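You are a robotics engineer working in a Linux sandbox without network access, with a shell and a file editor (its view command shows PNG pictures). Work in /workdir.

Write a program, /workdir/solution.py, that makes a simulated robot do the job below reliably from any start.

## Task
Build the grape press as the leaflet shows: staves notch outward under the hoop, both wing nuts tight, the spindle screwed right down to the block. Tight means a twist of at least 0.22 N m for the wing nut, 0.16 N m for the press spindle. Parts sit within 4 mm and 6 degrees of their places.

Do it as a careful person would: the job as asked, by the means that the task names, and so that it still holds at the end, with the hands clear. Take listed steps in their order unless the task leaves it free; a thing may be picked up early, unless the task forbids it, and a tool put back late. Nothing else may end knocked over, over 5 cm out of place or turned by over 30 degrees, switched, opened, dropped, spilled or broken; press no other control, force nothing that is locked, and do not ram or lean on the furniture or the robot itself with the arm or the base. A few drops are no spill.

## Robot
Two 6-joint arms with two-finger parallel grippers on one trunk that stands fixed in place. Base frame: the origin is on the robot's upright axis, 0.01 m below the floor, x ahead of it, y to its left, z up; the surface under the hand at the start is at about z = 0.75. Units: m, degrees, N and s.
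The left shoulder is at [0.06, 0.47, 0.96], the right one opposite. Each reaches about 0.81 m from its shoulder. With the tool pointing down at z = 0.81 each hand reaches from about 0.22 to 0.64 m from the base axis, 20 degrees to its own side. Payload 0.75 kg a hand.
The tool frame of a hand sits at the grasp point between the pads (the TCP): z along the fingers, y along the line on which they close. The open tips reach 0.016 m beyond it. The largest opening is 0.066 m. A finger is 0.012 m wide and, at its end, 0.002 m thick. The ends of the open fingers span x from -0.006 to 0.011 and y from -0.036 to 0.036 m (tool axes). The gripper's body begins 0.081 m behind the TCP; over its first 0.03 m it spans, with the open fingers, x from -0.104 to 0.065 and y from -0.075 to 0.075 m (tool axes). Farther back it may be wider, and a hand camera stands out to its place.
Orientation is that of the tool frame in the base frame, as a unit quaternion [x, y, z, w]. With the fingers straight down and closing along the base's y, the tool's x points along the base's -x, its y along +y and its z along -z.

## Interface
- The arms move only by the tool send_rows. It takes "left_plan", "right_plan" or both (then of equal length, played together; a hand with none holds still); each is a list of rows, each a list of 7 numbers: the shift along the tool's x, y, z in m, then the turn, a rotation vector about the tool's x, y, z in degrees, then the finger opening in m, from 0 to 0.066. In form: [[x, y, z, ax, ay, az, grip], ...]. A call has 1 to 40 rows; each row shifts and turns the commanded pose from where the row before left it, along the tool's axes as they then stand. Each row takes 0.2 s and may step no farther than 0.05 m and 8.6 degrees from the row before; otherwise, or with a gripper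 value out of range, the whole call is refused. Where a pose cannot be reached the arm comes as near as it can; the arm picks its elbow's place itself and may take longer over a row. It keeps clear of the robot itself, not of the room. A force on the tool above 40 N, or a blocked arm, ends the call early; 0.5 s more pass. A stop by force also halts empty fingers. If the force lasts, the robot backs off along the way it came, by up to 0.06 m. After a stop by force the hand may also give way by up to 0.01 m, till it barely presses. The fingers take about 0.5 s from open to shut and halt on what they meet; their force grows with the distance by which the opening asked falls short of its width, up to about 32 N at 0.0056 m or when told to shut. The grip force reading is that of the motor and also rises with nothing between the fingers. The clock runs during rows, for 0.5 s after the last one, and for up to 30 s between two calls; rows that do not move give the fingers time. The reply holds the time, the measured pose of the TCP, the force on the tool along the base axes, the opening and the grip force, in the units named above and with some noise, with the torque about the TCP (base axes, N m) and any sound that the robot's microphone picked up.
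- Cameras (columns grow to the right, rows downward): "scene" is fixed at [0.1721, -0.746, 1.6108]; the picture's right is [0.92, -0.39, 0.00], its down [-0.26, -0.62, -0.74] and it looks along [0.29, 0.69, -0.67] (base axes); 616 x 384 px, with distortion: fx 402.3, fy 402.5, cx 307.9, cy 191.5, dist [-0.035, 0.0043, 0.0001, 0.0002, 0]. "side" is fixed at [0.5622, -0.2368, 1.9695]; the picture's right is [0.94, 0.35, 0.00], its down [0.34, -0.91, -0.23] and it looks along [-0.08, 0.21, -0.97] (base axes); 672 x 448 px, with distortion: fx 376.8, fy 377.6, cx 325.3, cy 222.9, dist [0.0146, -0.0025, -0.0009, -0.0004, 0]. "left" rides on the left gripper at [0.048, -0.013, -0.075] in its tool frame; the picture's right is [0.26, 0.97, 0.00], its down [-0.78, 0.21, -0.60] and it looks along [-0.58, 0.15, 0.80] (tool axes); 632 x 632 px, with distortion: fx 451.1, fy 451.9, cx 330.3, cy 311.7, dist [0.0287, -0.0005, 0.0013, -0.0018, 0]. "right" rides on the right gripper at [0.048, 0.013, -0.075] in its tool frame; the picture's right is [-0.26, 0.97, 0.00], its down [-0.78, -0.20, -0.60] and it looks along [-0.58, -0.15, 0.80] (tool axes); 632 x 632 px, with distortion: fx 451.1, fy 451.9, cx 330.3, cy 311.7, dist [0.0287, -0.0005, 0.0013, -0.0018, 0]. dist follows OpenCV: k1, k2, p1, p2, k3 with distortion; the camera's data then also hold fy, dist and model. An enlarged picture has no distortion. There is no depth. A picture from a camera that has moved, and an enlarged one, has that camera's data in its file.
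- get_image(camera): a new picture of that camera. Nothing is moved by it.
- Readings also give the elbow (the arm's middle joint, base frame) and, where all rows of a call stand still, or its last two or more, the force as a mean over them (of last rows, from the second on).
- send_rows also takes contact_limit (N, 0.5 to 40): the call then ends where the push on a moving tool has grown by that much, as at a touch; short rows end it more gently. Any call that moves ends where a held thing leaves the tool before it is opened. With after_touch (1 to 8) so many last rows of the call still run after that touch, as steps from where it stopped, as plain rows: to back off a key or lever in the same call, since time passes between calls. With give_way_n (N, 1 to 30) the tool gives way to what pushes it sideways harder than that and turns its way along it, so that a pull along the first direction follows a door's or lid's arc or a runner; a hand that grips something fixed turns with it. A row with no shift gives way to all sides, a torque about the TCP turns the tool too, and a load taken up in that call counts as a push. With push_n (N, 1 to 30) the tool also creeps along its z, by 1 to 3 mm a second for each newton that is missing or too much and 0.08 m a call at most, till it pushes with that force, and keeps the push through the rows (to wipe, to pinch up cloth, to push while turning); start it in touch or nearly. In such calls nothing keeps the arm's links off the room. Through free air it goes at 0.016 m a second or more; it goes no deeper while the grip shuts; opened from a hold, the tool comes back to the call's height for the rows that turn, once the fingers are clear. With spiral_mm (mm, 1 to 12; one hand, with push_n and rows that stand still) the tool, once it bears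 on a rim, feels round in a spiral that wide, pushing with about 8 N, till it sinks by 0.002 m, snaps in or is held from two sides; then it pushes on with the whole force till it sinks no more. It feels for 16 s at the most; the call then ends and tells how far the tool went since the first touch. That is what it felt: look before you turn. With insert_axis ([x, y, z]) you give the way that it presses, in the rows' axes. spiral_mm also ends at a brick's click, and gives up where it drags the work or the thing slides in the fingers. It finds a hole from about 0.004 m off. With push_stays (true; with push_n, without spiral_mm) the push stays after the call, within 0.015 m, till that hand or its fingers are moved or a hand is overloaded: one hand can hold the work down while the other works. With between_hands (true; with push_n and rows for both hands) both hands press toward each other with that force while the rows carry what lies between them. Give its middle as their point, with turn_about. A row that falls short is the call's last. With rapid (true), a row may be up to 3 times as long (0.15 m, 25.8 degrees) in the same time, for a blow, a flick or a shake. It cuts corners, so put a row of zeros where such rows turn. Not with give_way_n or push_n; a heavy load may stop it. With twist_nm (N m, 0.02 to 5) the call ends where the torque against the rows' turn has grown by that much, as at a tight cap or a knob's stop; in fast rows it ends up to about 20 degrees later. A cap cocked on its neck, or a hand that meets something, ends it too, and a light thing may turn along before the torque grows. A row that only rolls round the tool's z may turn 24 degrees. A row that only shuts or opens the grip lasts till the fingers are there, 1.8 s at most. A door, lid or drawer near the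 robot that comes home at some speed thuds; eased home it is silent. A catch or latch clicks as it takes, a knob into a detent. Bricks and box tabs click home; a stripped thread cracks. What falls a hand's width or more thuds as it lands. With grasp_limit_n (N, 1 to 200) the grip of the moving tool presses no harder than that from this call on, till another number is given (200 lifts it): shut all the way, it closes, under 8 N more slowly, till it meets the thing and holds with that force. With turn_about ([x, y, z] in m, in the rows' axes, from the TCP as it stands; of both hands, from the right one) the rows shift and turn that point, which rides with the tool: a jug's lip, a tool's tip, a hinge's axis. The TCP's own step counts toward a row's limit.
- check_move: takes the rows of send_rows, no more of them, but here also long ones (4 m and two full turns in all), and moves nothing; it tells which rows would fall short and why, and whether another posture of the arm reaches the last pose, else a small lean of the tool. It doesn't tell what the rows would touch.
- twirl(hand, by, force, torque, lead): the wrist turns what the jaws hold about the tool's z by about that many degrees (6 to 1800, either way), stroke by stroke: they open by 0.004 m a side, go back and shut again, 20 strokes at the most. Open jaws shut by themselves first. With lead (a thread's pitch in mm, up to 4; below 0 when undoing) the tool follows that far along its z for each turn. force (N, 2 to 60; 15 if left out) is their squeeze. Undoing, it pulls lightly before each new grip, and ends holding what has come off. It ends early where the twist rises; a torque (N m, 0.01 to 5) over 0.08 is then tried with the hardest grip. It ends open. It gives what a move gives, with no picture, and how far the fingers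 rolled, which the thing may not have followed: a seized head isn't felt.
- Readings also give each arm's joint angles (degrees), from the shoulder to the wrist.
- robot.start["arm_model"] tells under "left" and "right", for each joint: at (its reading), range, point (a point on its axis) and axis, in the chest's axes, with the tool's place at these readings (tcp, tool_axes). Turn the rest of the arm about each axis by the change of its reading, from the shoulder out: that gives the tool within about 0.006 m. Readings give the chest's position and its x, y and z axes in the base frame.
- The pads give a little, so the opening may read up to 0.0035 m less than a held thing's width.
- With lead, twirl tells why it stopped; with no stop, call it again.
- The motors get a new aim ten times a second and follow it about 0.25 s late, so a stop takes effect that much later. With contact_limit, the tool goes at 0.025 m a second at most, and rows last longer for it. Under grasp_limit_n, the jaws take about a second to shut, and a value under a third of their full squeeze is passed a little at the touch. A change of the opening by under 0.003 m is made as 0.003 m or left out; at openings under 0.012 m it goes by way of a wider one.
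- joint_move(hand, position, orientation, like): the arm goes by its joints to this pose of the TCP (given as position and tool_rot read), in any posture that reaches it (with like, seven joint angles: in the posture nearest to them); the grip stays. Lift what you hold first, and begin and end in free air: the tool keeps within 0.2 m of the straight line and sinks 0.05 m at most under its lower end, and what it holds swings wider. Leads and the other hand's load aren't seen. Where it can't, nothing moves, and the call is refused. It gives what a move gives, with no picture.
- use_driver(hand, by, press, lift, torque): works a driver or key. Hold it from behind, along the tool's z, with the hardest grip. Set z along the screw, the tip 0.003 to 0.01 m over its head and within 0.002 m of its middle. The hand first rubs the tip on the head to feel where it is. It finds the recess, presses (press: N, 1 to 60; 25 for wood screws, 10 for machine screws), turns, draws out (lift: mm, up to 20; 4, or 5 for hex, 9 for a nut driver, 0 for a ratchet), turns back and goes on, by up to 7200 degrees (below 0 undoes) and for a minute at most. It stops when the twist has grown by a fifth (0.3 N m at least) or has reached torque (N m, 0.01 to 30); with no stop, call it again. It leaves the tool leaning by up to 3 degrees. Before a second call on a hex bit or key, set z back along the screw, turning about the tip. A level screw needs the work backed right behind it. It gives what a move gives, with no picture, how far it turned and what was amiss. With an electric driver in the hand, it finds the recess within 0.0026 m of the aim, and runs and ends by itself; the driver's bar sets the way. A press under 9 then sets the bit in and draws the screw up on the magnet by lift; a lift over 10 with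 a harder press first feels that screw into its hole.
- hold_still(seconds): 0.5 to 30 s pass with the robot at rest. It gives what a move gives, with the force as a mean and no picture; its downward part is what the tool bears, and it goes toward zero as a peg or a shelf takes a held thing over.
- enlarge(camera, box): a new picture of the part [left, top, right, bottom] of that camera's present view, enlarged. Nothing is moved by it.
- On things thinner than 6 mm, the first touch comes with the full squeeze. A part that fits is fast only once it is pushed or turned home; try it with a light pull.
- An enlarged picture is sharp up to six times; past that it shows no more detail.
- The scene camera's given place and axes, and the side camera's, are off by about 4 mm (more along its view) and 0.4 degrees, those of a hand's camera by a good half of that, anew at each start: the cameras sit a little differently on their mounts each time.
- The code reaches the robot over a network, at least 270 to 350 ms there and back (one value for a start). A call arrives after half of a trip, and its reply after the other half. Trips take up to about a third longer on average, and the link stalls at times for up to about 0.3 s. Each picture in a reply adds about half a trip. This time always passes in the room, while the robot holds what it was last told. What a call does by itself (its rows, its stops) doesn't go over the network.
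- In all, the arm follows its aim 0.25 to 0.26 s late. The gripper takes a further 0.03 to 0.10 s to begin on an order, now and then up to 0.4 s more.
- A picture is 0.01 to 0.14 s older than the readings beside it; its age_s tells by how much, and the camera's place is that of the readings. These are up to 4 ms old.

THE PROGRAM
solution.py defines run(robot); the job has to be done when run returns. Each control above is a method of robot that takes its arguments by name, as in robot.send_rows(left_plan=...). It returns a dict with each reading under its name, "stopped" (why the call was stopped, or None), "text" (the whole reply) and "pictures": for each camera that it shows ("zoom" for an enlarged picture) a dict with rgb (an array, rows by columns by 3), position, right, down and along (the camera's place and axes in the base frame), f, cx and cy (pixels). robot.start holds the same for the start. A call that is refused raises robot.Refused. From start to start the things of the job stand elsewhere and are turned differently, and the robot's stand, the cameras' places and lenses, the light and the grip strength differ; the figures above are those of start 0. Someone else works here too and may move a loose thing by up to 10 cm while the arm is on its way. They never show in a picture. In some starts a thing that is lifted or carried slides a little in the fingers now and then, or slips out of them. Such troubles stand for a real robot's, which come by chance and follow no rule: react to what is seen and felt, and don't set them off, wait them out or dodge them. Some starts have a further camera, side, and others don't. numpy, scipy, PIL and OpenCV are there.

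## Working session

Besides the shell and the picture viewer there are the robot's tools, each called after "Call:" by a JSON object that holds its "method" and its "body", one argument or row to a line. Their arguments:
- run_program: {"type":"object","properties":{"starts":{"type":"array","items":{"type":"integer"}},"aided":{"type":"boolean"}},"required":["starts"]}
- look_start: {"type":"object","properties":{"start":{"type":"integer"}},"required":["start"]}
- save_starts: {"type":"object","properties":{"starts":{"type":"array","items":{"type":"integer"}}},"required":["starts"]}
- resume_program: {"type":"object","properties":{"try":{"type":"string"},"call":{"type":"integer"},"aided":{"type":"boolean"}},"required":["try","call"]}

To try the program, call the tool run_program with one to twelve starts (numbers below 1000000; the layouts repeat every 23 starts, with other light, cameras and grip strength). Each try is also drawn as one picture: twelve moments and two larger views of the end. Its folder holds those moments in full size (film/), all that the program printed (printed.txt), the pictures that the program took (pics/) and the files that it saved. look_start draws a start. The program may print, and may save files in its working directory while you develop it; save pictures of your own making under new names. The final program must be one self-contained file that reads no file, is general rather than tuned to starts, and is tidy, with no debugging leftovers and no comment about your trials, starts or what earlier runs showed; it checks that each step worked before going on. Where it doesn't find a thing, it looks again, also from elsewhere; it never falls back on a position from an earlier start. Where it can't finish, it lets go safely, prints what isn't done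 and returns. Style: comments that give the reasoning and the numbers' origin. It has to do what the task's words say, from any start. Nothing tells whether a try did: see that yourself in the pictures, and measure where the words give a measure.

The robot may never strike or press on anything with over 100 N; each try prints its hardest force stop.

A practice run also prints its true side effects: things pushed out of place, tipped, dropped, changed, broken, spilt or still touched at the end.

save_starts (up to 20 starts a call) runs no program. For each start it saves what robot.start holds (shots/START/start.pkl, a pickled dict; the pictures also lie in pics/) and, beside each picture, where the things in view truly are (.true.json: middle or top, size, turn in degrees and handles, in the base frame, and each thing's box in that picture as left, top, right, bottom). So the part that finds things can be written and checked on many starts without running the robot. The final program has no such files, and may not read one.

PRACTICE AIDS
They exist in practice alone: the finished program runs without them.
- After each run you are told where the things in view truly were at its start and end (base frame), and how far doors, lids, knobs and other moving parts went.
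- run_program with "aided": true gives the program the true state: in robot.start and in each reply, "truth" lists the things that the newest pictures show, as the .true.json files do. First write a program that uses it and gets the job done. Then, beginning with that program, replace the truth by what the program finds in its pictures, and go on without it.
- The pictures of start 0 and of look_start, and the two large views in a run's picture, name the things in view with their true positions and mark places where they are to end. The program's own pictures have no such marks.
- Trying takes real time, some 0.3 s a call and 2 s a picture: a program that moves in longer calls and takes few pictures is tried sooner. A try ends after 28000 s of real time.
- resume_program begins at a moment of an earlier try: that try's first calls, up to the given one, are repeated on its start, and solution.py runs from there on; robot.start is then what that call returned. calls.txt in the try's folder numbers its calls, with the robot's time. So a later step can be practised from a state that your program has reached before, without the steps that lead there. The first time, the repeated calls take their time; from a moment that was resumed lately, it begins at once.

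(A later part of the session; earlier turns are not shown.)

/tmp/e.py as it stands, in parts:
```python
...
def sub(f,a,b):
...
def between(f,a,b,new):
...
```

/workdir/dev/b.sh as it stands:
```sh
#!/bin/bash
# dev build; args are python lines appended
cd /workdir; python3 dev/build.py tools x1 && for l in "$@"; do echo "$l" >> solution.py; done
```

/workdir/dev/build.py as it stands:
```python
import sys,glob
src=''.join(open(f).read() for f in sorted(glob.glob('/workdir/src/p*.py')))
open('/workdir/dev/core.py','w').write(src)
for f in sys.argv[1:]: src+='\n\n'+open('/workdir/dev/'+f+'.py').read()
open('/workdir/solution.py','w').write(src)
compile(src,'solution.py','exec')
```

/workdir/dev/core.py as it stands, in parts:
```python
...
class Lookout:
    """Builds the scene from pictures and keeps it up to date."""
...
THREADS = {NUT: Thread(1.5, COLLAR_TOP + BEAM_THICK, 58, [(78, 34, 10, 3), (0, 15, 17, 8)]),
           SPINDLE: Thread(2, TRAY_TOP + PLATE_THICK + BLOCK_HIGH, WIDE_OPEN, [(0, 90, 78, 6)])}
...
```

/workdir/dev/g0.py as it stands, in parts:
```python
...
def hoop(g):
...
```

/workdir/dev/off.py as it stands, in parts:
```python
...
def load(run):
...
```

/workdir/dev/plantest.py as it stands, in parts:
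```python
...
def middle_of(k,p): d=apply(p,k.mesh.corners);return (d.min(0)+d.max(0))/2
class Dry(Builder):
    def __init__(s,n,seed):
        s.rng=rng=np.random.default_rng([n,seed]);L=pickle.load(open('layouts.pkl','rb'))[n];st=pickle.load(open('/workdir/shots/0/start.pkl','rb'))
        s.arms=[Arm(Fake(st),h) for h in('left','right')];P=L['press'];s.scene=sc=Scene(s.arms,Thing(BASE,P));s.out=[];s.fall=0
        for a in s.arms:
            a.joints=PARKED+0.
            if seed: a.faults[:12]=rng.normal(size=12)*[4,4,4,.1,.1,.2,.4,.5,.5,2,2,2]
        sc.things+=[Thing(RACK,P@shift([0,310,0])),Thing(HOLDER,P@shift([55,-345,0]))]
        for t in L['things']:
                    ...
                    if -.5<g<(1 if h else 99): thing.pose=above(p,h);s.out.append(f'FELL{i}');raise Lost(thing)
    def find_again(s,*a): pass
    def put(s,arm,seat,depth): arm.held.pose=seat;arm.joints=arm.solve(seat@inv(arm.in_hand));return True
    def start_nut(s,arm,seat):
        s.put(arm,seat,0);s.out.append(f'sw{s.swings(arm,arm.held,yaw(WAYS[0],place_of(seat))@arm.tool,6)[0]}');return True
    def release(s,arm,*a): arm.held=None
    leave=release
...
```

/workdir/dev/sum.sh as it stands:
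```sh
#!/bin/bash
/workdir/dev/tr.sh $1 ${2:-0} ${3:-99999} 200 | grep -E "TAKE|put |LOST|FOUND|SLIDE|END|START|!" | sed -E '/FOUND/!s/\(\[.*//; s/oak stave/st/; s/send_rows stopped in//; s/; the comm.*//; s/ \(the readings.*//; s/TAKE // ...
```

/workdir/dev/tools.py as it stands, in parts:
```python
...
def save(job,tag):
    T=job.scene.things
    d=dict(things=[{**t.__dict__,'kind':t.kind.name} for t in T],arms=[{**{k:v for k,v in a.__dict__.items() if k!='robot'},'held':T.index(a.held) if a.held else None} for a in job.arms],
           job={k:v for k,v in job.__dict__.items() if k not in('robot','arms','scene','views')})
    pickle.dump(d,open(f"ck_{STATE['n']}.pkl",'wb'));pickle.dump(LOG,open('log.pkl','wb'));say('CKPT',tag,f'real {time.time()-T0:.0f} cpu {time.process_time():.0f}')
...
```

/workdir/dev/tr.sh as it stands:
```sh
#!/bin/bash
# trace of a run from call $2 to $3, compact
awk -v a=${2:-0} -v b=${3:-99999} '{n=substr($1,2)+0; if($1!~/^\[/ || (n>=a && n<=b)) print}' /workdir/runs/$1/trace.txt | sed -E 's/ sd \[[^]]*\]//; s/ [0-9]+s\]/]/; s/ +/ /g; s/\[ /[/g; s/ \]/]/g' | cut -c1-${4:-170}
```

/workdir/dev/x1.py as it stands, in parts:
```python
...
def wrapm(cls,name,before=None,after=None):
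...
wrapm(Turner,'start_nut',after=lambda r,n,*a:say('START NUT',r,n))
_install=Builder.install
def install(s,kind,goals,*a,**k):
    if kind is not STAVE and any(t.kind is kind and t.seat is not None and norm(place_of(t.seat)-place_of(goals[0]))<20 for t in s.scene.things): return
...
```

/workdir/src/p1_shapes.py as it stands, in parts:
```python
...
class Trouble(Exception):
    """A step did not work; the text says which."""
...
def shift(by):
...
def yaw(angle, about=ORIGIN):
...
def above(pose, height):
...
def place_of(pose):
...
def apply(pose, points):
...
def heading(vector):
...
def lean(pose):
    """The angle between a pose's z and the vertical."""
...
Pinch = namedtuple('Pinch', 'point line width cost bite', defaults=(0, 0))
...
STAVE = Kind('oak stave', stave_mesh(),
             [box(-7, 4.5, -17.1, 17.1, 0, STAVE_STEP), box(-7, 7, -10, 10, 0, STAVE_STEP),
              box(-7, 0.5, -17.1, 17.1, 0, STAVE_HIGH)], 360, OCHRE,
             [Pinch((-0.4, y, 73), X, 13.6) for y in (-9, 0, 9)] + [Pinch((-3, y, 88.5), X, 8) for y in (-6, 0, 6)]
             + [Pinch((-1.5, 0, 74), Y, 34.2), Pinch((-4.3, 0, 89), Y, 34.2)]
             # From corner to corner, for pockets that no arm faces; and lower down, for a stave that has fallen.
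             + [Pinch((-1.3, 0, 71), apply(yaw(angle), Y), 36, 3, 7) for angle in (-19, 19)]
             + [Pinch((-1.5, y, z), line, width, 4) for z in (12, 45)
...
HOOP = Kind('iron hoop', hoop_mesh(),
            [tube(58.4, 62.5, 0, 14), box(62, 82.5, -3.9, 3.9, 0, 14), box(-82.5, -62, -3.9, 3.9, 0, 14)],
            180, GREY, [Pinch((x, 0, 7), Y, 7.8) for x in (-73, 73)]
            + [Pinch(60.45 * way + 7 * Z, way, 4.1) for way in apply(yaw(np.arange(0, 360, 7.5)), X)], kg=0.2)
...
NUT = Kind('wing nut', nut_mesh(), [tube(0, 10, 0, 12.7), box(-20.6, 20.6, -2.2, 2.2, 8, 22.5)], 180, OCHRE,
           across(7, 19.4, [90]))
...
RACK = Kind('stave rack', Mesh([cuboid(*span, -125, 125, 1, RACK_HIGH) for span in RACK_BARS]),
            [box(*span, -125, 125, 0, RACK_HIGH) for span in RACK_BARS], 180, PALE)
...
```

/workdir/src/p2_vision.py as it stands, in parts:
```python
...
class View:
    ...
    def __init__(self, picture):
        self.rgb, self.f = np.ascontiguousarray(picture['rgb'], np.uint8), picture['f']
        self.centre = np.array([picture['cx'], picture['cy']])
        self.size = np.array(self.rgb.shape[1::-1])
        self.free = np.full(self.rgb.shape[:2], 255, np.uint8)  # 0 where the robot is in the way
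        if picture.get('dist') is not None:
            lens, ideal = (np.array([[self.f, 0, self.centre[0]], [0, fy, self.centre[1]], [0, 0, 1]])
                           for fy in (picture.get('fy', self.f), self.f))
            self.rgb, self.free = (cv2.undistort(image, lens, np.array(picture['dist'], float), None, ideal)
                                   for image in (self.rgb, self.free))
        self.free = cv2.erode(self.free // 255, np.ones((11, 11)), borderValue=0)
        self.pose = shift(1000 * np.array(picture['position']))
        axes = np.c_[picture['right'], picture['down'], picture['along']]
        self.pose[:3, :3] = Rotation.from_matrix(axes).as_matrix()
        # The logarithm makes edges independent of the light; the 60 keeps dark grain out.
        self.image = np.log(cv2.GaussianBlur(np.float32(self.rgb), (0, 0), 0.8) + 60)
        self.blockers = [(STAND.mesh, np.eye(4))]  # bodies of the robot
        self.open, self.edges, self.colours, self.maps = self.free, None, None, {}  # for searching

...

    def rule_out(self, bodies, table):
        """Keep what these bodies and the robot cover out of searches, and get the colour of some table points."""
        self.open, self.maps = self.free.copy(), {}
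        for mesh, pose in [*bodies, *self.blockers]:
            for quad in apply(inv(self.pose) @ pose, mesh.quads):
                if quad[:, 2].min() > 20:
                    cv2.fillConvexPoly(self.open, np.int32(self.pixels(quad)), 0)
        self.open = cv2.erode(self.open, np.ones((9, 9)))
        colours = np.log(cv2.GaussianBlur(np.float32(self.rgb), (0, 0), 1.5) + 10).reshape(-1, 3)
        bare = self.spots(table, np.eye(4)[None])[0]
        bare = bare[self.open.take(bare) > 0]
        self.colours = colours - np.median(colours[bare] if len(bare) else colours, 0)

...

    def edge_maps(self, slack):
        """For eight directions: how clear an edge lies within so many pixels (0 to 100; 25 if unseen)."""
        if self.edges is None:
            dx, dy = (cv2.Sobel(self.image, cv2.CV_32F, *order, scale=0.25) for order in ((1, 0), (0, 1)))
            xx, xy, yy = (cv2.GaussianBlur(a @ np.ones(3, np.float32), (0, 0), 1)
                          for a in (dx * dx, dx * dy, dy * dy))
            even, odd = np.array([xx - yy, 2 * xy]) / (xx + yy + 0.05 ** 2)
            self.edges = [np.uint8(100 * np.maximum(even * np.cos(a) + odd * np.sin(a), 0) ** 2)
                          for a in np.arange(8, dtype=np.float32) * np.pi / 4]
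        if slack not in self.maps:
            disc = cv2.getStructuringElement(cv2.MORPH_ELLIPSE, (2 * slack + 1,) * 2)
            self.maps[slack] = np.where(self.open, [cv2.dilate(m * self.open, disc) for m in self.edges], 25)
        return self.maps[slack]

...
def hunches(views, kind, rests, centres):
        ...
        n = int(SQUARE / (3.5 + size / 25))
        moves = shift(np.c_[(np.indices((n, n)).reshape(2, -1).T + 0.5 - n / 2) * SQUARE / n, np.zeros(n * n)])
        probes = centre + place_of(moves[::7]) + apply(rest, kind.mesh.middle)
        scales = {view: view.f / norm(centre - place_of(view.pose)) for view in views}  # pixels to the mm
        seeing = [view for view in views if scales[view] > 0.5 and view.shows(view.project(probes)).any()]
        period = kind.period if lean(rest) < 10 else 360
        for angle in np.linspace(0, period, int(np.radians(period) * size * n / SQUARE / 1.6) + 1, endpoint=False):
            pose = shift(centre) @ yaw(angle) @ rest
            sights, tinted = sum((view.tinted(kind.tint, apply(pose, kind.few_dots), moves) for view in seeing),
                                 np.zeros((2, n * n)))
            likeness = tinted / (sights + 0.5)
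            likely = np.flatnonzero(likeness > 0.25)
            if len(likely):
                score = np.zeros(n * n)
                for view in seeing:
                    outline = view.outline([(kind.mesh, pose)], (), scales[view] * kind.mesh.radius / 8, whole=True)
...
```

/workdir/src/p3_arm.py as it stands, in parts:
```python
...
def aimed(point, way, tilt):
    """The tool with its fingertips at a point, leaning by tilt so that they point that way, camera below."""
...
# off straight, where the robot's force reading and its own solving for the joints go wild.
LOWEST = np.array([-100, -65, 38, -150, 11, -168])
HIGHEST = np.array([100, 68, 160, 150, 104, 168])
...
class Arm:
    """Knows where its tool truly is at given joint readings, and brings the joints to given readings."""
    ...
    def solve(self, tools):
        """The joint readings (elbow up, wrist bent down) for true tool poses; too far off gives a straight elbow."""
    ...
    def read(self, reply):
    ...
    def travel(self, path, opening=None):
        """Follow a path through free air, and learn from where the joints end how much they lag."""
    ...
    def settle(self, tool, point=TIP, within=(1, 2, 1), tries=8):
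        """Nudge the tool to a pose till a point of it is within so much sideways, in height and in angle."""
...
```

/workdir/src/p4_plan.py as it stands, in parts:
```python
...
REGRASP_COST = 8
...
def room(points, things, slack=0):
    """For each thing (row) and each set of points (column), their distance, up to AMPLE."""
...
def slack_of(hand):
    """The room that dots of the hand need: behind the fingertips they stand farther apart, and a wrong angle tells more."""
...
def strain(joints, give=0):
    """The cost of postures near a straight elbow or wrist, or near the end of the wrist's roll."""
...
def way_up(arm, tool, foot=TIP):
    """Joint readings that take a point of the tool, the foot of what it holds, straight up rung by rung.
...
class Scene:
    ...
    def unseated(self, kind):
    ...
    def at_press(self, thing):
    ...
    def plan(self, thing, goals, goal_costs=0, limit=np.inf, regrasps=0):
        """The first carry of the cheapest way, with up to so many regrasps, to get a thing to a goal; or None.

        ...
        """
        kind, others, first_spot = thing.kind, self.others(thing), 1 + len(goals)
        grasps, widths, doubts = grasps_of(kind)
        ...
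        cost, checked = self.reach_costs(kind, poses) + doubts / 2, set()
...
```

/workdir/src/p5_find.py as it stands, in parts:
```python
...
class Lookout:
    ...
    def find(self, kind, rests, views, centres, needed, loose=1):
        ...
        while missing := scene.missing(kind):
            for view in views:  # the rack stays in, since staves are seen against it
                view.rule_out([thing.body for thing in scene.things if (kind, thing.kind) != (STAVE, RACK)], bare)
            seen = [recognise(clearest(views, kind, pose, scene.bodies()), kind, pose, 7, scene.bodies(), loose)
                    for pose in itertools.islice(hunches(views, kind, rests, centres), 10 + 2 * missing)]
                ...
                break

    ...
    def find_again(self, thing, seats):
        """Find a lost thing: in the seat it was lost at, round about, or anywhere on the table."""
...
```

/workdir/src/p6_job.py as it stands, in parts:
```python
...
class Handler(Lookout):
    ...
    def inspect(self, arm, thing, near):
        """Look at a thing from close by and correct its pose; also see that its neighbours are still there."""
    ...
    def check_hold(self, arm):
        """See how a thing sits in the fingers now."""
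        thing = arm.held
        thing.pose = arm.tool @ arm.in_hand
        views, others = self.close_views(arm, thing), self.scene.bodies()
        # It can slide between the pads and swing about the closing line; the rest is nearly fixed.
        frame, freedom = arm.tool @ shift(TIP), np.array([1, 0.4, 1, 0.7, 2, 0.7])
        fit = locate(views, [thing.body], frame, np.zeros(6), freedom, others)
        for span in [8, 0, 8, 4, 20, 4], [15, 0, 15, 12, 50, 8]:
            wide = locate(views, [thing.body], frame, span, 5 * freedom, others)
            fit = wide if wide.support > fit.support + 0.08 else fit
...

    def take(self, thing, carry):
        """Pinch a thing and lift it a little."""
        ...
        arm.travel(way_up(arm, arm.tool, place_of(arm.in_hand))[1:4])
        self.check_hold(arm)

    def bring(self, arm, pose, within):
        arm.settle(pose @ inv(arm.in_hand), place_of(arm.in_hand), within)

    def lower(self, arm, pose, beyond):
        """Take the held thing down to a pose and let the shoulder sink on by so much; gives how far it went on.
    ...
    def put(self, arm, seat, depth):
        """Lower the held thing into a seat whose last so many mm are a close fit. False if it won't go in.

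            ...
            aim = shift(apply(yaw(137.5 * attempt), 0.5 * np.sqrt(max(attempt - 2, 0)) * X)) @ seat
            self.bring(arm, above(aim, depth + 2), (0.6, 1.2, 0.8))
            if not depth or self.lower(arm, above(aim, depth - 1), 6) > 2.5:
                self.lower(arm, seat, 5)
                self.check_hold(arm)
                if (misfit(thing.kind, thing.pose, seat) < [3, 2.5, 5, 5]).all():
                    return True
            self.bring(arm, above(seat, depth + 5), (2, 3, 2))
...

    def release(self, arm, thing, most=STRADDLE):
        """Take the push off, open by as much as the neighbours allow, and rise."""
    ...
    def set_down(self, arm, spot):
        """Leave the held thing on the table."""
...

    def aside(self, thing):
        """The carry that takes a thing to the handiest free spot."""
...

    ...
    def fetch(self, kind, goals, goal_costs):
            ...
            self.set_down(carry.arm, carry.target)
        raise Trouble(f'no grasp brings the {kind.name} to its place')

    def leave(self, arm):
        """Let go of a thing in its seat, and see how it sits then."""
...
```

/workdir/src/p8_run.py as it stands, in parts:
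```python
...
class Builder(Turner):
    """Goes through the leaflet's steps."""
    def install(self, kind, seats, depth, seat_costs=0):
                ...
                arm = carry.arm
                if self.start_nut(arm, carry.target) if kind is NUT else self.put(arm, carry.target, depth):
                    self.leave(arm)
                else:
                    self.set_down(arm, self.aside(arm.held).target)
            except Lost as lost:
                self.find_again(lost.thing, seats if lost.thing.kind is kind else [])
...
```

```bash
cd /workdir; cat > /tmp/c.py <<'E'
exec(open('/tmp/e.py').read())
f='p1_shapes.py'
sub(f,"[Pinch((-1.5, 0, 74), Y, 34.2), Pinch((-4.3, 0, 89), Y, 34.2)]","[Pinch((x, 0, z), Y, 34.2, cost) for x, z, cost in ((-1.5, 74, 0), (2, 75, 1), (-4.3, 89, 0))]")
sub(f,"36, 3, 7)","36, 8, 7)")
f='p3_arm.py'
sub(f,"[-100, -65, 38,","[-100, -65, 34,")
f='p6_job.py'
between(f,"            if not depth or self.lower(arm, above(aim","                self.check_hold(arm)\n                if (misfit","""            if not depth or self.lower(arm, above(aim, depth - 1), 6) > 2.5:
                for beyond in (5, 14, 25):  # what rubs gets a firmer push, of up to 8 N
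                    if self.lower(arm, seat, beyond) > -1.8:
                        break
""")
sub(f,"""            self.bring(arm, above(aim, depth + 2), (0.6, 1.2, 0.8))
""","""            if self.bring(arm, above(aim, depth + 2), (0.6, 1.2, 0.8)) > 6 and attempt > 1:
                break  # something is in the way
""")
sub(f,"""        arm.settle(pose @ inv(arm.in_hand), place_of(arm.in_hand), within)
""","""        \"\"\"Bring the held thing to a pose; gives how far off it stays.\"\"\"
        arm.settle(pose @ inv(arm.in_hand), place_of(arm.in_hand), within)
        return norm(place_of(arm.tool @ arm.in_hand) - place_of(pose))
""")
between(f,"    def aside(","    def leave(",'''    def put_aside(self, thing):
        """Take a thing, held or not, to the handiest free spot."""
        carry = self.scene.plan(thing, self.scene.spots(thing))
        if not carry:
            raise Trouble(f'no hand can carry the {thing.kind.name} from where it is')
        if not carry.arm.held:
            self.inspect(carry.arm, thing, carry.arm.solve(thing.pose @ carry.grasp))
            self.take(thing, carry)
        self.set_down(carry.arm, carry.target)

    def draw_near(self, hoop):
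        """Hook the fingertips into a hoop that lies too far off for a pinch, and tow it. False if there is no way."""
        scene, arm = self.scene, min(self.arms, key=lambda arm: norm(hoop.middle - arm.shoulder))
        self.inspect(arm, hoop, arm.joints)
        outward, hand, others = heading(hoop.middle - arm.shoulder), arm.hand(12), scene.others(hoop)
        best, least = None, norm(hoop.middle - arm.shoulder) - 10
        for angle, tilt in itertools.product(range(120, 241, 15), (20, 30, 40, 50)):
            way = apply(yaw(outward + angle), X)
            # The fingers start 15 mm short of the wall, so the hoop moves from the fourth step on.
            tools = aimed(hoop.middle - Z + np.outer(np.arange(35, 170, 5), way), outward, tilt)
            poses = shift(np.outer(np.arange(-15, 120, 5).clip(0), way)) @ hoop.pose
            gaps = room(apply(poses, HOOP.dots), others).min(0)
            free = (room(apply(tools, hand), others, slack_of(hand)).min(0) > 1) & (gaps > min(gaps[0] - 1, 8))
            count = np.cumprod(free & (strain(arm.solve(tools)) < 8)).sum()
            if count and norm(place_of(poses[count - 1]) - arm.shoulder) < least:
                best, least = tools[:count], norm(place_of(poses[count - 1]) - arm.shoulder)
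                end = poses[count - 1]
        if best is None:
            return False
        self.go(arm, above(best[0], 30), 12)
        arm.settle(best[0], within=(3, 1.5, 3))
        arm.travel(arm.solve(np.concatenate([best[1:], best[-2:-4:-1]])))
        arm.travel(way_up(arm, arm.tool)[1:4])
        hoop.pose = end
        self.find_again(hoop, [])
        return True

    def make_way(self, thing):
        """No hand can get at a thing: tow it nearer if it is the hoop, or else move its nearest neighbour off."""
        if thing.kind is HOOP and not self.scene.at_press(thing) and self.draw_near(thing):
            return
        apart = {other: norm(other.middle - thing.middle) - other.kind.mesh.radius
                 for other in self.scene.others(thing) if other.kind.pinches and other.seat is None}
        if min(apart.values(), default=np.inf) > 90:
            raise Trouble(f'no hand can bring the {thing.kind.name} to its place')
        self.put_aside(min(apart, key=apart.get))

    def next_carry(self, things, goals, goal_costs):
        """Of some things the one that is cheapest to bring to a goal, and its next carry if there is any."""
        chosen, best, limit = things[0], None, np.inf
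        for regrasps, thing in itertools.product(range(3), things):
            if regrasps * REGRASP_COST < limit and (carry := self.scene.plan(thing, goals, goal_costs, limit, regrasps)):
                chosen, best, limit = thing, carry, carry.cost
        return chosen, best

    def fetch(self, kind, goals, goal_costs):
        """Get a loose thing of a kind into a hand, held so that it can go to one of the goals. Gives that carry."""
        inspected = None
        for _ in range(20):
            things = self.scene.unseated(kind)
            things = list(filter(self.scene.at_press, things)) or things  # one that sits badly is in the others' way
            thing, carry = self.next_carry([inspected] if inspected else things, goals, goal_costs)
            if not inspected and carry:
                self.inspect(carry.arm, thing, carry.arm.solve(thing.pose @ carry.grasp))
                inspected = thing
            elif carry and not carry.arm.held:
                self.take(thing, carry)
            elif carry and carry.final:
                return carry
            else:
                inspected = None
                if carry:
                    self.set_down(carry.arm, carry.target)
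                elif any(arm.held for arm in self.arms):
                    self.put_aside(thing)
                else:
                    self.make_way(thing)
        raise Trouble(f'no grasp brings the {kind.name} to its place')

''')
between(f,"        inspected = None\n        for _ in range(20)","        raise Trouble(f'no grasp",'''        for _ in range(7):
            things = self.scene.unseated(kind)
            things = list(filter(self.scene.at_press, things)) or things  # one that sits badly is in the others' way
            thing, carry = self.next_carry(things, goals, goal_costs)
            if carry:
                self.inspect(carry.arm, thing, carry.arm.solve(thing.pose @ carry.grasp))
                _, carry = self.next_carry([thing], goals, goal_costs)
            if not carry:
                self.make_way(thing)
                continue
            self.take(thing, carry)
            _, carry = self.next_carry([thing], goals, goal_costs)
            if not carry:
                self.put_aside(thing)
            elif carry.final:
                return carry
            else:
                self.set_down(carry.arm, carry.target)
''')
f='p8_run.py'
between(f,"                if self.start_nut(arm, carry.target)","            except Lost","""                thing = arm.held
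                if not (self.start_nut(arm, carry.target) if kind is NUT else self.put(arm, carry.target, depth)):
                    self.put_aside(thing)
                elif kind in THREADS:  # it is looked at before each stroke
                    self.release(arm, thing)
                else:
                    self.leave(arm)
""")
sub(f,"self.set_down(arm, self.aside(arm.held).target)","self.put_aside(arm.held)")
f='p4_plan.py'
sub(f,"        kind, others, first_spot = thing.kind","        if not len(goals):\n            return None\n        kind, others, first_spot = thing.kind")
f='p2_vision.py'
sub(f,"self.open, self.edges, self.colours, self.maps = self.free, None, None, {}","self.open, self.edges, self.tint, self.maps = self.free, None, None, {}")
sub(f,'''    def rule_out(self, bodies, table):
        """Keep what these bodies and the robot cover out of searches, and get the colour of some table points."""''','''    def prepare(self, bodies, tint, table):
        """For a search: rule out what these bodies and the robot cover, and map a tint against some table points."""''')
between(f,"        self.colours = colours -","    def edge_maps",'''        colours -= np.median(colours[bare] if len(bare) else colours, 0)
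        self.tint = np.uint8(100 * np.clip(2 * colours @ np.float32(tint) - 0.5, 0, 1)) * self.open.ravel()

    def tinted(self, points, moves):
        """For each move of some points, the share that is in the open, and the share that has the tint."""
        spots = self.spots(points, moves)
        return self.open.take(spots).mean(1), self.tint.take(spots).mean(1) / 100

''')
sub(f,"view.tinted(kind.tint, ","view.tinted(")
f='p5_find.py'
sub(f,"""            for view in views:  # the rack stays in, since staves are seen against it
                view.rule_out([thing.body for thing in scene.things if (kind, thing.kind) != (STAVE, RACK)], bare)
""","""            # The rack stays in, since staves are seen against it.
            known = [thing.body for thing in scene.things if (kind, thing.kind) != (STAVE, RACK)]
            for view in views:
                view.prepare(known, kind.tint, bare)
""")
E
python3 /tmp/c.py && python3 dev/build.py && python3 - <<'E'
s=open('/workdir/dev/plantest.py').read()
s=s.replace("    def find_again(s,*a): pass\n","""    def find_again(s,*a): pass
    def go(s,arm,tool,o=None): arm.joints=arm.solve(tool);s.out.append(f'TOW{180-lean(tool):.0f}')
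    def draw_near(s,h):
        p=h.middle;r=Builder.draw_near(s,h);s.out.append(f'{(h.middle-p)[:2].round()}');return r
""").replace("class Dry","Arm.travel=Arm.settle=lambda *a,**k:True\nclass Dry")
open('/workdir/dev/plantest.py','w').write(s)
E
(dev/py plantest.py psHbBnS 0 11 15 18 > /tmp/p1.txt 2>&1 &  dev/py plantest.py psHbBnS 0 2 19 7 17 0 > /tmp/p2.txt 2>&1; wait); cat /tmp/p1.txt /tmp/p2.txt
```

```text
11 [565. -28.] 63s plR24 stL34=7[E46] stR8=6 stL14> stR34=1 stL14=5 stL14=2 stL14> stR34=0 stL34=3 stL8=4[E44] hoL4> hoR8 blR46 beR32[b3.8] nuR19 sw115 turn111 nuR19> nuL19 sw95 turn95 spR14> spR53 turn80
15 [562. -32.] 73s plR24 stL34=7[E46] stL34> stR34=1 stL14=2 stL34> stR8=6 stL34> stR34=0[E48] stL14=5 stL34=4 stL8> stR8=3 hoL4> hoR8 blR46 beR32 nuR19 sw110 turn124 nuR19> nuL19 sw100 turn95 spR53 turn80
18 [ 551. -140.] 78s plR24 stR8=5 stL34=3 stL14> stR8=6 stL14> stR34=1 stL14> stR8=4 stL14> stR8=2 stL14> stR34=0 stL14> stR8=7 TOW40 [-43.  42.] hoL4> hoR8 blR46 beR32 nuR19 sw130 turn161 nuR19 sw95 turn94 spR53 turn130
2 [ 548. -132.] 51s plR24 stR8=6 stR34=4 stL14> stR8=5 stL34> stR34=1 stL14> stR8=0 stL34> stR8=7 stL34> stR8=2 stL34=3 TOW40 [-28.  21.] hoL4>[e49] hoR8 blR46 beR32 nuR19 sw135 turn180 nuR19> nuR19 sw80 turn71 spR53 turn130
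19 [556. -60.] 140s plR24 stR34=0 stR14=6 stL14=5 stL34=3 stL34=2 stL8> stR8=7[E39] stL8> stR34=1 stL34> stR8=4 hoL4> hoR8 blR46 beR32 nuR19 sw120 turn127 nuR19> nuL19 sw100 turn93 spR53[e50] turn100
7 [535.   8.] 57s plR24 stL34=7 stL34=3 stL14> stR34=1 stL14> stL34=0 stL8=6[E47] stL8=2 stL8=5 stL8=4[e46] hoL8 blR46 beR32 nuR19 sw115 turn124 nuR19> nuL19 sw110 turn126 spR14> spR53 turn85
17 [535.  35.] 35s plR24 stL8=1[E41] stL8=2 stL34=7 stL34=0 stL14=6 stL34=4 stL14=5 stL34=3 hoL4> hoL8 blR46 beR32 nuR19 sw100 turn120 nuR19> nuL19 sw120 turn126 spR14> spL53 turn95
0 [509.  56.] 41s plL24 stL34=7 stL34=3 stL8=0[E44] stL8=2 stL8=6 stL8=5 stL8> stL8=4 stL8> stL8=1 hoL8 blR46 beR32 nuR19 sw100 turn120 nuR19> nuL19 sw125 turn153 spR53 turn115
```

```bash
cd /workdir; python3 - <<'E'
s=open('/workdir/dev/x1.py').read()
s=s.replace("_install=Builder.install\n","""import fcntl,ctypes,resource
_search=Lookout.search
def search(s,*a):
    with open(f'/tmp/lock{os.getpid()%2}','w') as f:
        fcntl.flock(f,fcntl.LOCK_EX);r=_search(s,*a)
        for v in a[0]: v.edges,v.maps=None,{}
        ctypes.CDLL('libc.so.6').malloc_trim(0);say('searched',r,'MB',resource.getrusage(0).ru_maxrss//1024);return r
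Lookout.search=search
wrapm(Handler,'draw_near',after=lambda r,n,s,h:say('TOW',r,n))
wrapm(Handler,'put_aside',before=lambda s,th:say('ASIDE',th.kind.name))
_install=Builder.install
""")
open('/workdir/dev/x1.py','w').write(s)
E
sed -i 's/SLIDE|/SLIDE|TOW|ASIDE|/' dev/sum.sh; dev/b.sh "HASTY=False"; free -m; (while true; do free -m | awk '/Mem/{print $3}' >> /tmp/mon.txt; sleep 20; done) > /dev/null 2>&1 & rm -f /tmp/mon.txt
```

```text
               total        used        free      shared  buff/cache   available
Mem:            3984         348        3416          13         452        3636
Swap:              0           0           0
```

Call:
{"method": "run_program", "body": {
  "starts": [3,25,34,38,42,30,41],
  "aided": true
}}

```text
start 3: the program ran to its end; ended at 167 s after 98 calls; force stops 0; side effects: none; picture: runs/031_start3/film.png
truly, at the start (base frame, m): oak stave middle [0.429, 0.333, 0.782], turned -146.0 degrees; oak stave middle [0.299, 0.231, 0.782], turned -106.0 degrees; oak stave middle [0.4, 0.253, 0.782], turned 96.0 degrees; oak stave middle [0.456, 0.116, 0.782], turned 176.0 degrees; oak stave middle [0.573, 0.385, 0.782], turned -111.0 degrees; oak stave middle [0.555, 0.239, 0.782], turned 176.0 degrees; oak stave middle [0.551, 0.174, 0.782], turned 176.0 degrees; oak stave middle [0.546, 0.109, 0.782], turned 176.0 degrees; iron hoop middle [0.716, 0.203, 0.741], turned -13.0 degrees; pressing plate middle [0.624, -0.19, 0.755], turned 66.0 degrees; pressing block middle [0.598, -0.305, 0.777], turned 92.0 degrees; press beam middle [0.689, -0.507, 0.745], turned -106.0 degrees; wing nut middle [0.359, -0.27, 0.746], turned -50.0 degrees; wing nut middle [0.282, -0.554, 0.746], turned -12.0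 degrees; press spindle middle [0.552, -0.46, 0.752], turned 86.0 degrees
truly, at the end (base frame, m): oak stave middle [0.429, 0.333, 0.782], turned -146.0 degrees; oak stave middle [0.299, 0.231, 0.782], turned -106.0 degrees; oak stave middle [0.4, 0.253, 0.782], turned 96.0 degrees; oak stave middle [0.456, 0.116, 0.782], turned 176.0 degrees; oak stave middle [0.573, 0.385, 0.782], turned -111.0 degrees; oak stave middle [0.555, 0.239, 0.782], turned 176.0 degrees; oak stave middle [0.551, 0.174, 0.782], turned 176.0 degrees; oak stave middle [0.546, 0.109, 0.782], turned 176.0 degrees; iron hoop middle [0.716, 0.203, 0.741], turned -13.0 degrees; pressing plate middle [0.624, -0.19, 0.755], turned 66.0 degrees; pressing block middle [0.598, -0.305, 0.777], turned 92.0 degrees; press beam middle [0.689, -0.507, 0.745], turned -106.0 degrees; wing nut middle [0.359, -0.27, 0.746], turned -50.0 degrees; wing nut middle [0.282, -0.554, 0.746], turned -12.0 degrees; press spindle middle [0.552, -0.46, 0.752], turned 86.0 degrees
tion.py", line 2102, in run
    _run(robot)
    ~~~~^^^^^^^
  File "solution.py", line 1953, in run
    step()
    ~~~~^^
  File "solution.py", line 2088, in look_around
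    else: _look(s);save(s,'found')
                   ~~~~^^^^^^^^^^^
  File "solution.py", line 2012, in save
    pickle.dump(d,open(f"ck_{STATE['n']}.pkl",'wb'));pickle.dump(LOG,open('log.pkl','wb'));say('CKPT',tag,f'real {time.time()-T0:.0f} cpu {time.process_time():.0f}')
    ~~~~~~~~~~~^^^^^^^^^^^^^^^^^^^^^^^^^^^^^^^^^^^^^
_pickle.PicklingError: Can't pickle <class '<run_path>.Mesh'>: import of module '<run_path>' failed

start 25: the program ran to its end; ended at 162 s after 98 calls; force stops 0; side effects: none; picture: runs/031_start25/film.png
truly, at the start (base frame, m): oak stave middle [0.489, 0.491, 0.792], turned -28.0 degrees; oak stave middle [0.321, 0.484, 0.792], turned -132.0 degrees; oak stave middle [0.36, 0.362, 0.792], turned -136.0 degrees; oak stave middle [0.352, 0.263, 0.792], turned 10.0 degrees; oak stave middle [0.482, 0.599, 0.792], turned 32.0 degrees; oak stave middle [0.601, 0.407, 0.792], turned 173.0 degrees; oak stave middle [0.593, 0.342, 0.792], turned 173.0 degrees; oak stave middle [0.585, 0.278, 0.792], turned 173.0 degrees; iron hoop middle [0.724, 0.388, 0.751], turned -9.0 degrees; pressing plate middle [0.508, -0.413, 0.765], turned -76.0 degrees; pressing block middle [0.659, -0.131, 0.787], turned 119.0 degrees; press beam middle [0.74, -0.239, 0.755], turned -173.0 degrees; wing nut middle [0.42, -0.157, 0.756], turned -158.0 degrees; wing nut middle [0.379, -0.263, 0.756], turned -60.0 degrees; press spindle middle [0.496, -0.246, 0.761], turned -178.0 degrees
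truly, at the end (base frame, m): oak stave middle [0.489, 0.491, 0.792], turned -28.0 degrees; oak stave middle [0.321, 0.484, 0.792], turned -132.0 degrees; oak stave middle [0.36, 0.362, 0.792], turned -136.0 degrees; oak stave middle [0.352, 0.263, 0.792], turned 10.0 degrees; oak stave middle [0.482, 0.599, 0.792], turned 32.0 degrees; oak stave middle [0.601, 0.407, 0.792], turned 173.0 degrees; oak stave middle [0.593, 0.342, 0.792], turned 173.0 degrees; oak stave middle [0.585, 0.278, 0.792], turned 173.0 degrees; iron hoop middle [0.724, 0.388, 0.751], turned -9.0 degrees; pressing plate middle [0.508, -0.413, 0.765], turned -76.0 degrees; pressing block middle [0.659, -0.131, 0.787], turned 119.0 degrees; press beam middle [0.74, -0.239, 0.755], turned -173.0 degrees; wing nut middle [0.42, -0.157, 0.756], turned -158.0 degrees; wing nut middle [0.379, -0.263, 0.756], turned -60.0 degrees; press spindle middle [0.496, -0.246, 0.761], turned -178.0 degrees
tion.py", line 2102, in run
    _run(robot)
    ~~~~^^^^^^^
  File "solution.py", line 1953, in run
    step()
    ~~~~^^
  File "solution.py", line 2088, in look_around
    else: _look(s);save(s,'found')
                   ~~~~^^^^^^^^^^^
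  File "solution.py", line 2012, in save
    pickle.dump(d,open(f"ck_{STATE['n']}.pkl",'wb'));pickle.dump(LOG,open('log.pkl','wb'));say('CKPT',tag,f'real {time.time()-T0:.0f} cpu {time.process_time():.0f}')
    ~~~~~~~~~~~^^^^^^^^^^^^^^^^^^^^^^^^^^^^^^^^^^^^^
_pickle.PicklingError: Can't pickle <class '<run_path>.Mesh'>: import of module '<run_path>' failed

start 34: the program ran to its end; ended at 160 s after 98 calls; force stops 0; side effects: none; picture: runs/031_start34/film.png
truly, at the start (base frame, m): oak stave middle [0.37, 0.316, 0.788], turned -103.0 degrees; oak stave middle [0.459, 0.293, 0.788], turned 122.0 degrees; oak stave middle [0.373, 0.132, 0.788], turned -55.0 degrees; oak stave middle [0.545, 0.125, 0.788], turned 19.0 degrees; oak stave middle [0.585, 0.376, 0.788], turned -177.0 degrees; oak stave middle [0.589, 0.311, 0.788], turned -177.0 degrees; oak stave middle [0.593, 0.247, 0.788], turned -177.0 degrees; oak stave middle [0.612, 0.118, 0.788], turned -118.0 degrees; iron hoop middle [0.721, 0.313, 0.748], turned -8.0 degrees; pressing plate middle [0.411, -0.178, 0.761], turned -59.0 degrees; pressing block middle [0.635, -0.223, 0.783], turned -50.0 degrees; press beam middle [0.74, -0.252, 0.752], turned -83.0 degrees; wing nut middle [0.433, -0.38, 0.752], turned 152.0 degrees; wing nut middle [0.462, -0.45, 0.752], turned -63.0 degrees; press spindle middle [0.676, -0.371, 0.757], turned -56.0 degrees; copper coil middle [0.449, 1.012, 0.802], turned -87.0 degrees
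truly, at the end (base frame, m): oak stave middle [0.37, 0.316, 0.788], turned -103.0 degrees; oak stave middle [0.459, 0.293, 0.788], turned 122.0 degrees; oak stave middle [0.373, 0.132, 0.788], turned -55.0 degrees; oak stave middle [0.545, 0.125, 0.788], turned 19.0 degrees; oak stave middle [0.585, 0.376, 0.788], turned -177.0 degrees; oak stave middle [0.589, 0.311, 0.788], turned -177.0 degrees; oak stave middle [0.593, 0.247, 0.788], turned -177.0 degrees; oak stave middle [0.612, 0.118, 0.788], turned -118.0 degrees; iron hoop middle [0.721, 0.313, 0.748], turned -8.0 degrees; pressing plate middle [0.411, -0.178, 0.761], turned -59.0 degrees; pressing block middle [0.635, -0.223, 0.783], turned -50.0 degrees; press beam middle [0.74, -0.252, 0.752], turned -83.0 degrees; wing nut middle [0.433, -0.38, 0.752], turned 152.0 degrees; wing nut middle [0.462, -0.45, 0.752], turned -63.0 degrees; press spindle middle [0.676, -0.371, 0.757], turned -56.0 degrees
tion.py", line 2102, in run
    _run(robot)
    ~~~~^^^^^^^
  File "solution.py", line 1953, in run
    step()
    ~~~~^^
  File "solution.py", line 2088, in look_around
    else: _look(s);save(s,'found')
                   ~~~~^^^^^^^^^^^
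  File "solution.py", line 2012, in save
    pickle.dump(d,open(f"ck_{STATE['n']}.pkl",'wb'));pickle.dump(LOG,open('log.pkl','wb'));say('CKPT',tag,f'real {time.time()-T0:.0f} cpu {time.process_time():.0f}')
    ~~~~~~~~~~~^^^^^^^^^^^^^^^^^^^^^^^^^^^^^^^^^^^^^
_pickle.PicklingError: Can't pickle <class '<run_path>.Mesh'>: import of module '<run_path>' failed

start 38: the program ran to its end; ended at 167 s after 98 calls; force stops 0; side effects: none; picture: runs/031_start38/film.png
truly, at the start (base frame, m): oak stave middle [0.367, 0.232, 0.786], turned 96.0 degrees; oak stave middle [0.522, 0.309, 0.786], turned 178.0 degrees; oak stave middle [0.37, 0.18, 0.786], turned -179.0 degrees; oak stave middle [0.303, 0.064, 0.786], turned -111.0 degrees; oak stave middle [0.596, 0.407, 0.786], turned 88.0 degrees; oak stave middle [0.612, 0.306, 0.786], turned 178.0 degrees; oak stave middle [0.61, 0.241, 0.786], turned 178.0 degrees; oak stave middle [0.548, 0.112, 0.786], turned 58.0 degrees; iron hoop middle [0.721, 0.295, 0.746], turned 17.0 degrees; pressing plate middle [0.512, -0.232, 0.759], turned 17.0 degrees; pressing block middle [0.619, -0.293, 0.781], turned 162.0 degrees; press beam middle [0.764, -0.451, 0.75], turned 81.0 degrees; wing nut middle [0.349, -0.427, 0.75], turned -152.0 degrees; wing nut middle [0.596, -0.455, 0.75], turned -118.0 degrees; press spindle middle [0.544, -0.362, 0.756], turned -87.0 degrees; copper coil middle [0.532, 1.016, 0.8], turned -92.0 degrees
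truly, at the end (base frame, m): oak stave middle [0.367, 0.232, 0.786], turned 96.0 degrees; oak stave middle [0.522, 0.309, 0.786], turned 178.0 degrees; oak stave middle [0.37, 0.18, 0.786], turned -179.0 degrees; oak stave middle [0.303, 0.064, 0.786], turned -111.0 degrees; oak stave middle [0.596, 0.407, 0.786], turned 88.0 degrees; oak stave middle [0.612, 0.306, 0.786], turned 178.0 degrees; oak stave middle [0.61, 0.241, 0.786], turned 178.0 degrees; oak stave middle [0.548, 0.112, 0.786], turned 58.0 degrees; iron hoop middle [0.721, 0.295, 0.746], turned 17.0 degrees; pressing plate middle [0.512, -0.232, 0.759], turned 17.0 degrees; pressing block middle [0.619, -0.293, 0.781], turned 162.0 degrees; press beam middle [0.764, -0.451, 0.75], turned 81.0 degrees; wing nut middle [0.349, -0.427, 0.75], turned -152.0 degrees; wing nut middle [0.596, -0.455, 0.75], turned -118.0 degrees; press spindle middle [0.544, -0.362, 0.756], turned -87.0 degrees
tion.py", line 2102, in run
    _run(robot)
    ~~~~^^^^^^^
  File "solution.py", line 1953, in run
    step()
    ~~~~^^
  File "solution.py", line 2088, in look_around
    else: _look(s);save(s,'found')
                   ~~~~^^^^^^^^^^^
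  File "solution.py", line 2012, in save
    pickle.dump(d,open(f"ck_{STATE['n']}.pkl",'wb'));pickle.dump(LOG,open('log.pkl','wb'));say('CKPT',tag,f'real {time.time()-T0:.0f} cpu {time.process_time():.0f}')
    ~~~~~~~~~~~^^^^^^^^^^^^^^^^^^^^^^^^^^^^^^^^^^^^^
_pickle.PicklingError: Can't pickle <class '<run_path>.Mesh'>: import of module '<run_path>' failed

start 42: the program ran to its end; ended at 159 s after 98 calls; force stops 0; side effects: none; picture: runs/031_start42/film.png
truly, at the start (base frame, m): oak stave middle [0.316, 0.378, 0.78], turned -34.0 degrees; oak stave middle [0.318, 0.243, 0.78], turned 168.0 degrees; oak stave middle [0.454, 0.177, 0.78], turned -21.0 degrees; oak stave middle [0.341, 0.09, 0.78], turned 103.0 degrees; oak stave middle [0.514, 0.481, 0.78], turned 134.0 degrees; oak stave middle [0.574, 0.293, 0.78], turned -176.0 degrees; oak stave middle [0.578, 0.228, 0.78], turned -176.0 degrees; oak stave middle [0.583, 0.163, 0.78], turned -176.0 degrees; iron hoop middle [0.67, 0.248, 0.74], turned 3.0 degrees; pressing plate middle [0.408, -0.267, 0.753], turned 99.0 degrees; pressing block middle [0.646, -0.267, 0.775], turned 129.0 degrees; press beam middle [0.76, -0.452, 0.744], turned -138.0 degrees; wing nut middle [0.318, -0.352, 0.744], turned -165.0 degrees; wing nut middle [0.395, -0.394, 0.744], turned -47.0 degrees; press spindle middle [0.593, -0.435, 0.75], turned -72.0 degrees; copper coil middle [0.423, 0.991, 0.794], turned -86.0 degrees
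truly, at the end (base frame, m): oak stave middle [0.316, 0.378, 0.78], turned -34.0 degrees; oak stave middle [0.318, 0.243, 0.78], turned 168.0 degrees; oak stave middle [0.454, 0.177, 0.78], turned -21.0 degrees; oak stave middle [0.341, 0.09, 0.78], turned 103.0 degrees; oak stave middle [0.514, 0.481, 0.78], turned 134.0 degrees; oak stave middle [0.574, 0.293, 0.78], turned -176.0 degrees; oak stave middle [0.578, 0.228, 0.78], turned -176.0 degrees; oak stave middle [0.583, 0.163, 0.78], turned -176.0 degrees; iron hoop middle [0.67, 0.248, 0.74], turned 3.0 degrees; pressing plate middle [0.408, -0.267, 0.753], turned 99.0 degrees; pressing block middle [0.646, -0.267, 0.775], turned 129.0 degrees; press beam middle [0.76, -0.452, 0.744], turned -138.0 degrees; wing nut middle [0.318, -0.352, 0.744], turned -165.0 degrees; wing nut middle [0.395, -0.394, 0.744], turned -47.0 degrees; press spindle middle [0.593, -0.435, 0.75], turned -72.0 degrees
tion.py", line 2102, in run
    _run(robot)
    ~~~~^^^^^^^
  File "solution.py", line 1953, in run
    step()
    ~~~~^^
  File "solution.py", line 2088, in look_around
    else: _look(s);save(s,'found')
                   ~~~~^^^^^^^^^^^
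  File "solution.py", line 2012, in save
    pickle.dump(d,open(f"ck_{STATE['n']}.pkl",'wb'));pickle.dump(LOG,open('log.pkl','wb'));say('CKPT',tag,f'real {time.time()-T0:.0f} cpu {time.process_time():.0f}')
    ~~~~~~~~~~~^^^^^^^^^^^^^^^^^^^^^^^^^^^^^^^^^^^^^
_pickle.PicklingError: Can't pickle <class '<run_path>.Mesh'>: import of module '<run_path>' failed

start 30: the program ran to its end; ended at 160 s after 98 calls; force stops 0; side effects: none; picture: runs/031_start30/film.png
truly, at the start (base frame, m): oak stave middle [0.501, 0.437, 0.794], turned 104.0 degrees; oak stave middle [0.54, 0.301, 0.794], turned 179.0 degrees; oak stave middle [0.539, 0.236, 0.794], turned 179.0 degrees; oak stave middle [0.538, 0.184, 0.794], turned -179.0 degrees; oak stave middle [0.736, 0.397, 0.794], turned 121.0 degrees; oak stave middle [0.63, 0.3, 0.794], turned 179.0 degrees; oak stave middle [0.629, 0.235, 0.794], turned 179.0 degrees; oak stave middle [0.737, 0.063, 0.794], turned -120.0 degrees; iron hoop middle [0.764, 0.28, 0.753], turned 102.0 degrees; pressing plate middle [0.363, -0.291, 0.767], turned -77.0 degrees; pressing block middle [0.556, -0.282, 0.789], turned 133.0 degrees; press beam middle [0.697, -0.353, 0.757], turned -86.0 degrees; wing nut middle [0.452, -0.377, 0.758], turned -109.0 degrees; wing nut middle [0.468, -0.493, 0.758], turned -54.0 degrees; press spindle middle [0.589, -0.393, 0.763], turned 134.0 degrees
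truly, at the end (base frame, m): oak stave middle [0.501, 0.437, 0.794], turned 104.0 degrees; oak stave middle [0.54, 0.301, 0.794], turned 179.0 degrees; oak stave middle [0.539, 0.236, 0.794], turned 179.0 degrees; oak stave middle [0.538, 0.184, 0.794], turned -179.0 degrees; oak stave middle [0.736, 0.397, 0.794], turned 121.0 degrees; oak stave middle [0.63, 0.3, 0.794], turned 179.0 degrees; oak stave middle [0.629, 0.235, 0.794], turned 179.0 degrees; oak stave middle [0.737, 0.063, 0.794], turned -120.0 degrees; iron hoop middle [0.764, 0.28, 0.753], turned 102.0 degrees; pressing plate middle [0.363, -0.291, 0.767], turned -77.0 degrees; pressing block middle [0.556, -0.282, 0.789], turned 133.0 degrees; press beam middle [0.697, -0.353, 0.757], turned -86.0 degrees; wing nut middle [0.452, -0.377, 0.758], turned -109.0 degrees; wing nut middle [0.468, -0.493, 0.758], turned -54.0 degrees; press spindle middle [0.589, -0.393, 0.763], turned 134.0 degrees
tion.py", line 2102, in run
    _run(robot)
    ~~~~^^^^^^^
  File "solution.py", line 1953, in run
    step()
    ~~~~^^
  File "solution.py", line 2088, in look_around
    else: _look(s);save(s,'found')
                   ~~~~^^^^^^^^^^^
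  File "solution.py", line 2012, in save
    pickle.dump(d,open(f"ck_{STATE['n']}.pkl",'wb'));pickle.dump(LOG,open('log.pkl','wb'));say('CKPT',tag,f'real {time.time()-T0:.0f} cpu {time.process_time():.0f}')
    ~~~~~~~~~~~^^^^^^^^^^^^^^^^^^^^^^^^^^^^^^^^^^^^^
_pickle.PicklingError: Can't pickle <class '<run_path>.Mesh'>: import of module '<run_path>' failed

start 41: the program ran to its end; ended at 162 s after 98 calls; force stops 0; side effects: none; picture: runs/031_start41/film.png
truly, at the start (base frame, m): oak stave middle [0.38, 0.432, 0.793], turned 82.0 degrees; oak stave middle [0.419, 0.32, 0.793], turned 104.0 degrees; oak stave middle [0.467, 0.23, 0.793], turned -174.0 degrees; oak stave middle [0.507, 0.124, 0.793], turned -54.0 degrees; oak stave middle [0.496, 0.469, 0.793], turned -46.0 degrees; oak stave middle [0.55, 0.304, 0.793], turned -174.0 degrees; oak stave middle [0.556, 0.239, 0.793], turned -174.0 degrees; oak stave middle [0.562, 0.174, 0.793], turned -174.0 degrees; iron hoop middle [0.703, 0.204, 0.752], turned -31.0 degrees; pressing plate middle [0.343, -0.348, 0.766], turned -67.0 degrees; pressing block middle [0.529, -0.259, 0.788], turned -95.0 degrees; press beam middle [0.566, -0.524, 0.756], turned -71.0 degrees; wing nut middle [0.429, -0.294, 0.757], turned 111.0 degrees; wing nut middle [0.481, -0.46, 0.757], turned 112.0 degrees; press spindle middle [0.673, -0.307, 0.763], turned 123.0 degrees
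truly, at the end (base frame, m): oak stave middle [0.38, 0.432, 0.793], turned 82.0 degrees; oak stave middle [0.419, 0.32, 0.793], turned 104.0 degrees; oak stave middle [0.467, 0.23, 0.793], turned -174.0 degrees; oak stave middle [0.507, 0.124, 0.793], turned -54.0 degrees; oak stave middle [0.496, 0.469, 0.793], turned -46.0 degrees; oak stave middle [0.55, 0.304, 0.793], turned -174.0 degrees; oak stave middle [0.556, 0.239, 0.793], turned -174.0 degrees; oak stave middle [0.562, 0.174, 0.793], turned -174.0 degrees; iron hoop middle [0.703, 0.204, 0.752], turned -31.0 degrees; pressing plate middle [0.343, -0.348, 0.766], turned -67.0 degrees; pressing block middle [0.529, -0.259, 0.788], turned -95.0 degrees; press beam middle [0.566, -0.524, 0.756], turned -71.0 degrees; wing nut middle [0.429, -0.294, 0.757], turned 111.0 degrees; wing nut middle [0.481, -0.46, 0.757], turned 112.0 degrees; press spindle middle [0.673, -0.307, 0.763], turned 123.0 degrees
tion.py", line 2102, in run
    _run(robot)
    ~~~~^^^^^^^
  File "solution.py", line 1953, in run
    step()
    ~~~~^^
  File "solution.py", line 2088, in look_around
    else: _look(s);save(s,'found')
                   ~~~~^^^^^^^^^^^
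  File "solution.py", line 2012, in save
    pickle.dump(d,open(f"ck_{STATE['n']}.pkl",'wb'));pickle.dump(LOG,open('log.pkl','wb'));say('CKPT',tag,f'real {time.time()-T0:.0f} cpu {time.process_time():.0f}')
    ~~~~~~~~~~~^^^^^^^^^^^^^^^^^^^^^^^^^^^^^^^^^^^^^
_pickle.PicklingError: Can't pickle <class '<run_path>.Mesh'>: import of module '<run_path>' failed
```

```bash
cd /workdir; sed -i "s/if k!='robot'}/if k not in('robot','palm','palm_dots')}/" dev/tools.py; sort -n /tmp/mon.txt | tail -1; grep -h searched runs/031*/trace.txt; python3 - <<'E'
import json,glob,numpy as np
S={}
for d in glob.glob('shots/*'):
    T={}
    for f in glob.glob(d+'/pics/*.true.json'):
        j=json.load(open(f))
        for t in (j if isinstance(j,list) else j['things']): T[t['name']]=np.array(t['centre'])
    try: p=[T[k][:2] for k in('iron hoop','pressing plate','pressing block','press beam')]
    except KeyError: continue
    S[int(d.split('/')[1])]=np.array([np.linalg.norm(a-b) for i,a in enumerate(p) for b in p[:i]])*1000
for n in sorted(S):
    if n>=23:
        m=min((k for k in S if k!=n),key=lambda k:abs(S[k]-S[n]).max());print(f'{n}~{m}:{abs(S[m]-S[n]).max():.0f}',end=' ')
E
ls dev; grep -rl layouts.pkl dev /tmp/*.py
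```

```text
2781
[98 161s] searched True MB 626
[98 166s] searched True MB 626
[98 160s] searched True MB 624
[98 160s] searched True MB 622
[98 166s] searched True MB 638
[98 161s] searched True MB 618
[98 158s] searched True MB 617
23~207:1 24~2048:0 25~2:1 26~3:1 27~4:0 28~5:0 29~6:0 30~7:1 31~8:0 32~9:0 33~400003:0 34~1000:0 35~5003:0 36~13:0 37~14:0 38~15:0 39~16:1 100~8:0 207~0:0 333~1000:0 512~6:0 777~18:1 1000~11:0 1501~6:0 2048~24:0 5003~35:0 9999~17:0 12345~17:0 50000~21:0 77777~250001:0 100000~19:0 250001~77777:0 400003~33:0 500000~3:0 654321~17:0 900001~1000:0 999999~5:0 b.sh
base0.py
build.py
core.py
ed.py
findtest.py
g0.py
hull.npz
kin.py
layouts.pkl
mont.py
off.py
plantest.py
pv.py
py
sum.sh
t1.py
t2.py
td.sh
tools.py
tr.sh
v0.py
x1.py
x2.py
x3.py
dev/plantest.py
/tmp/s.py
```

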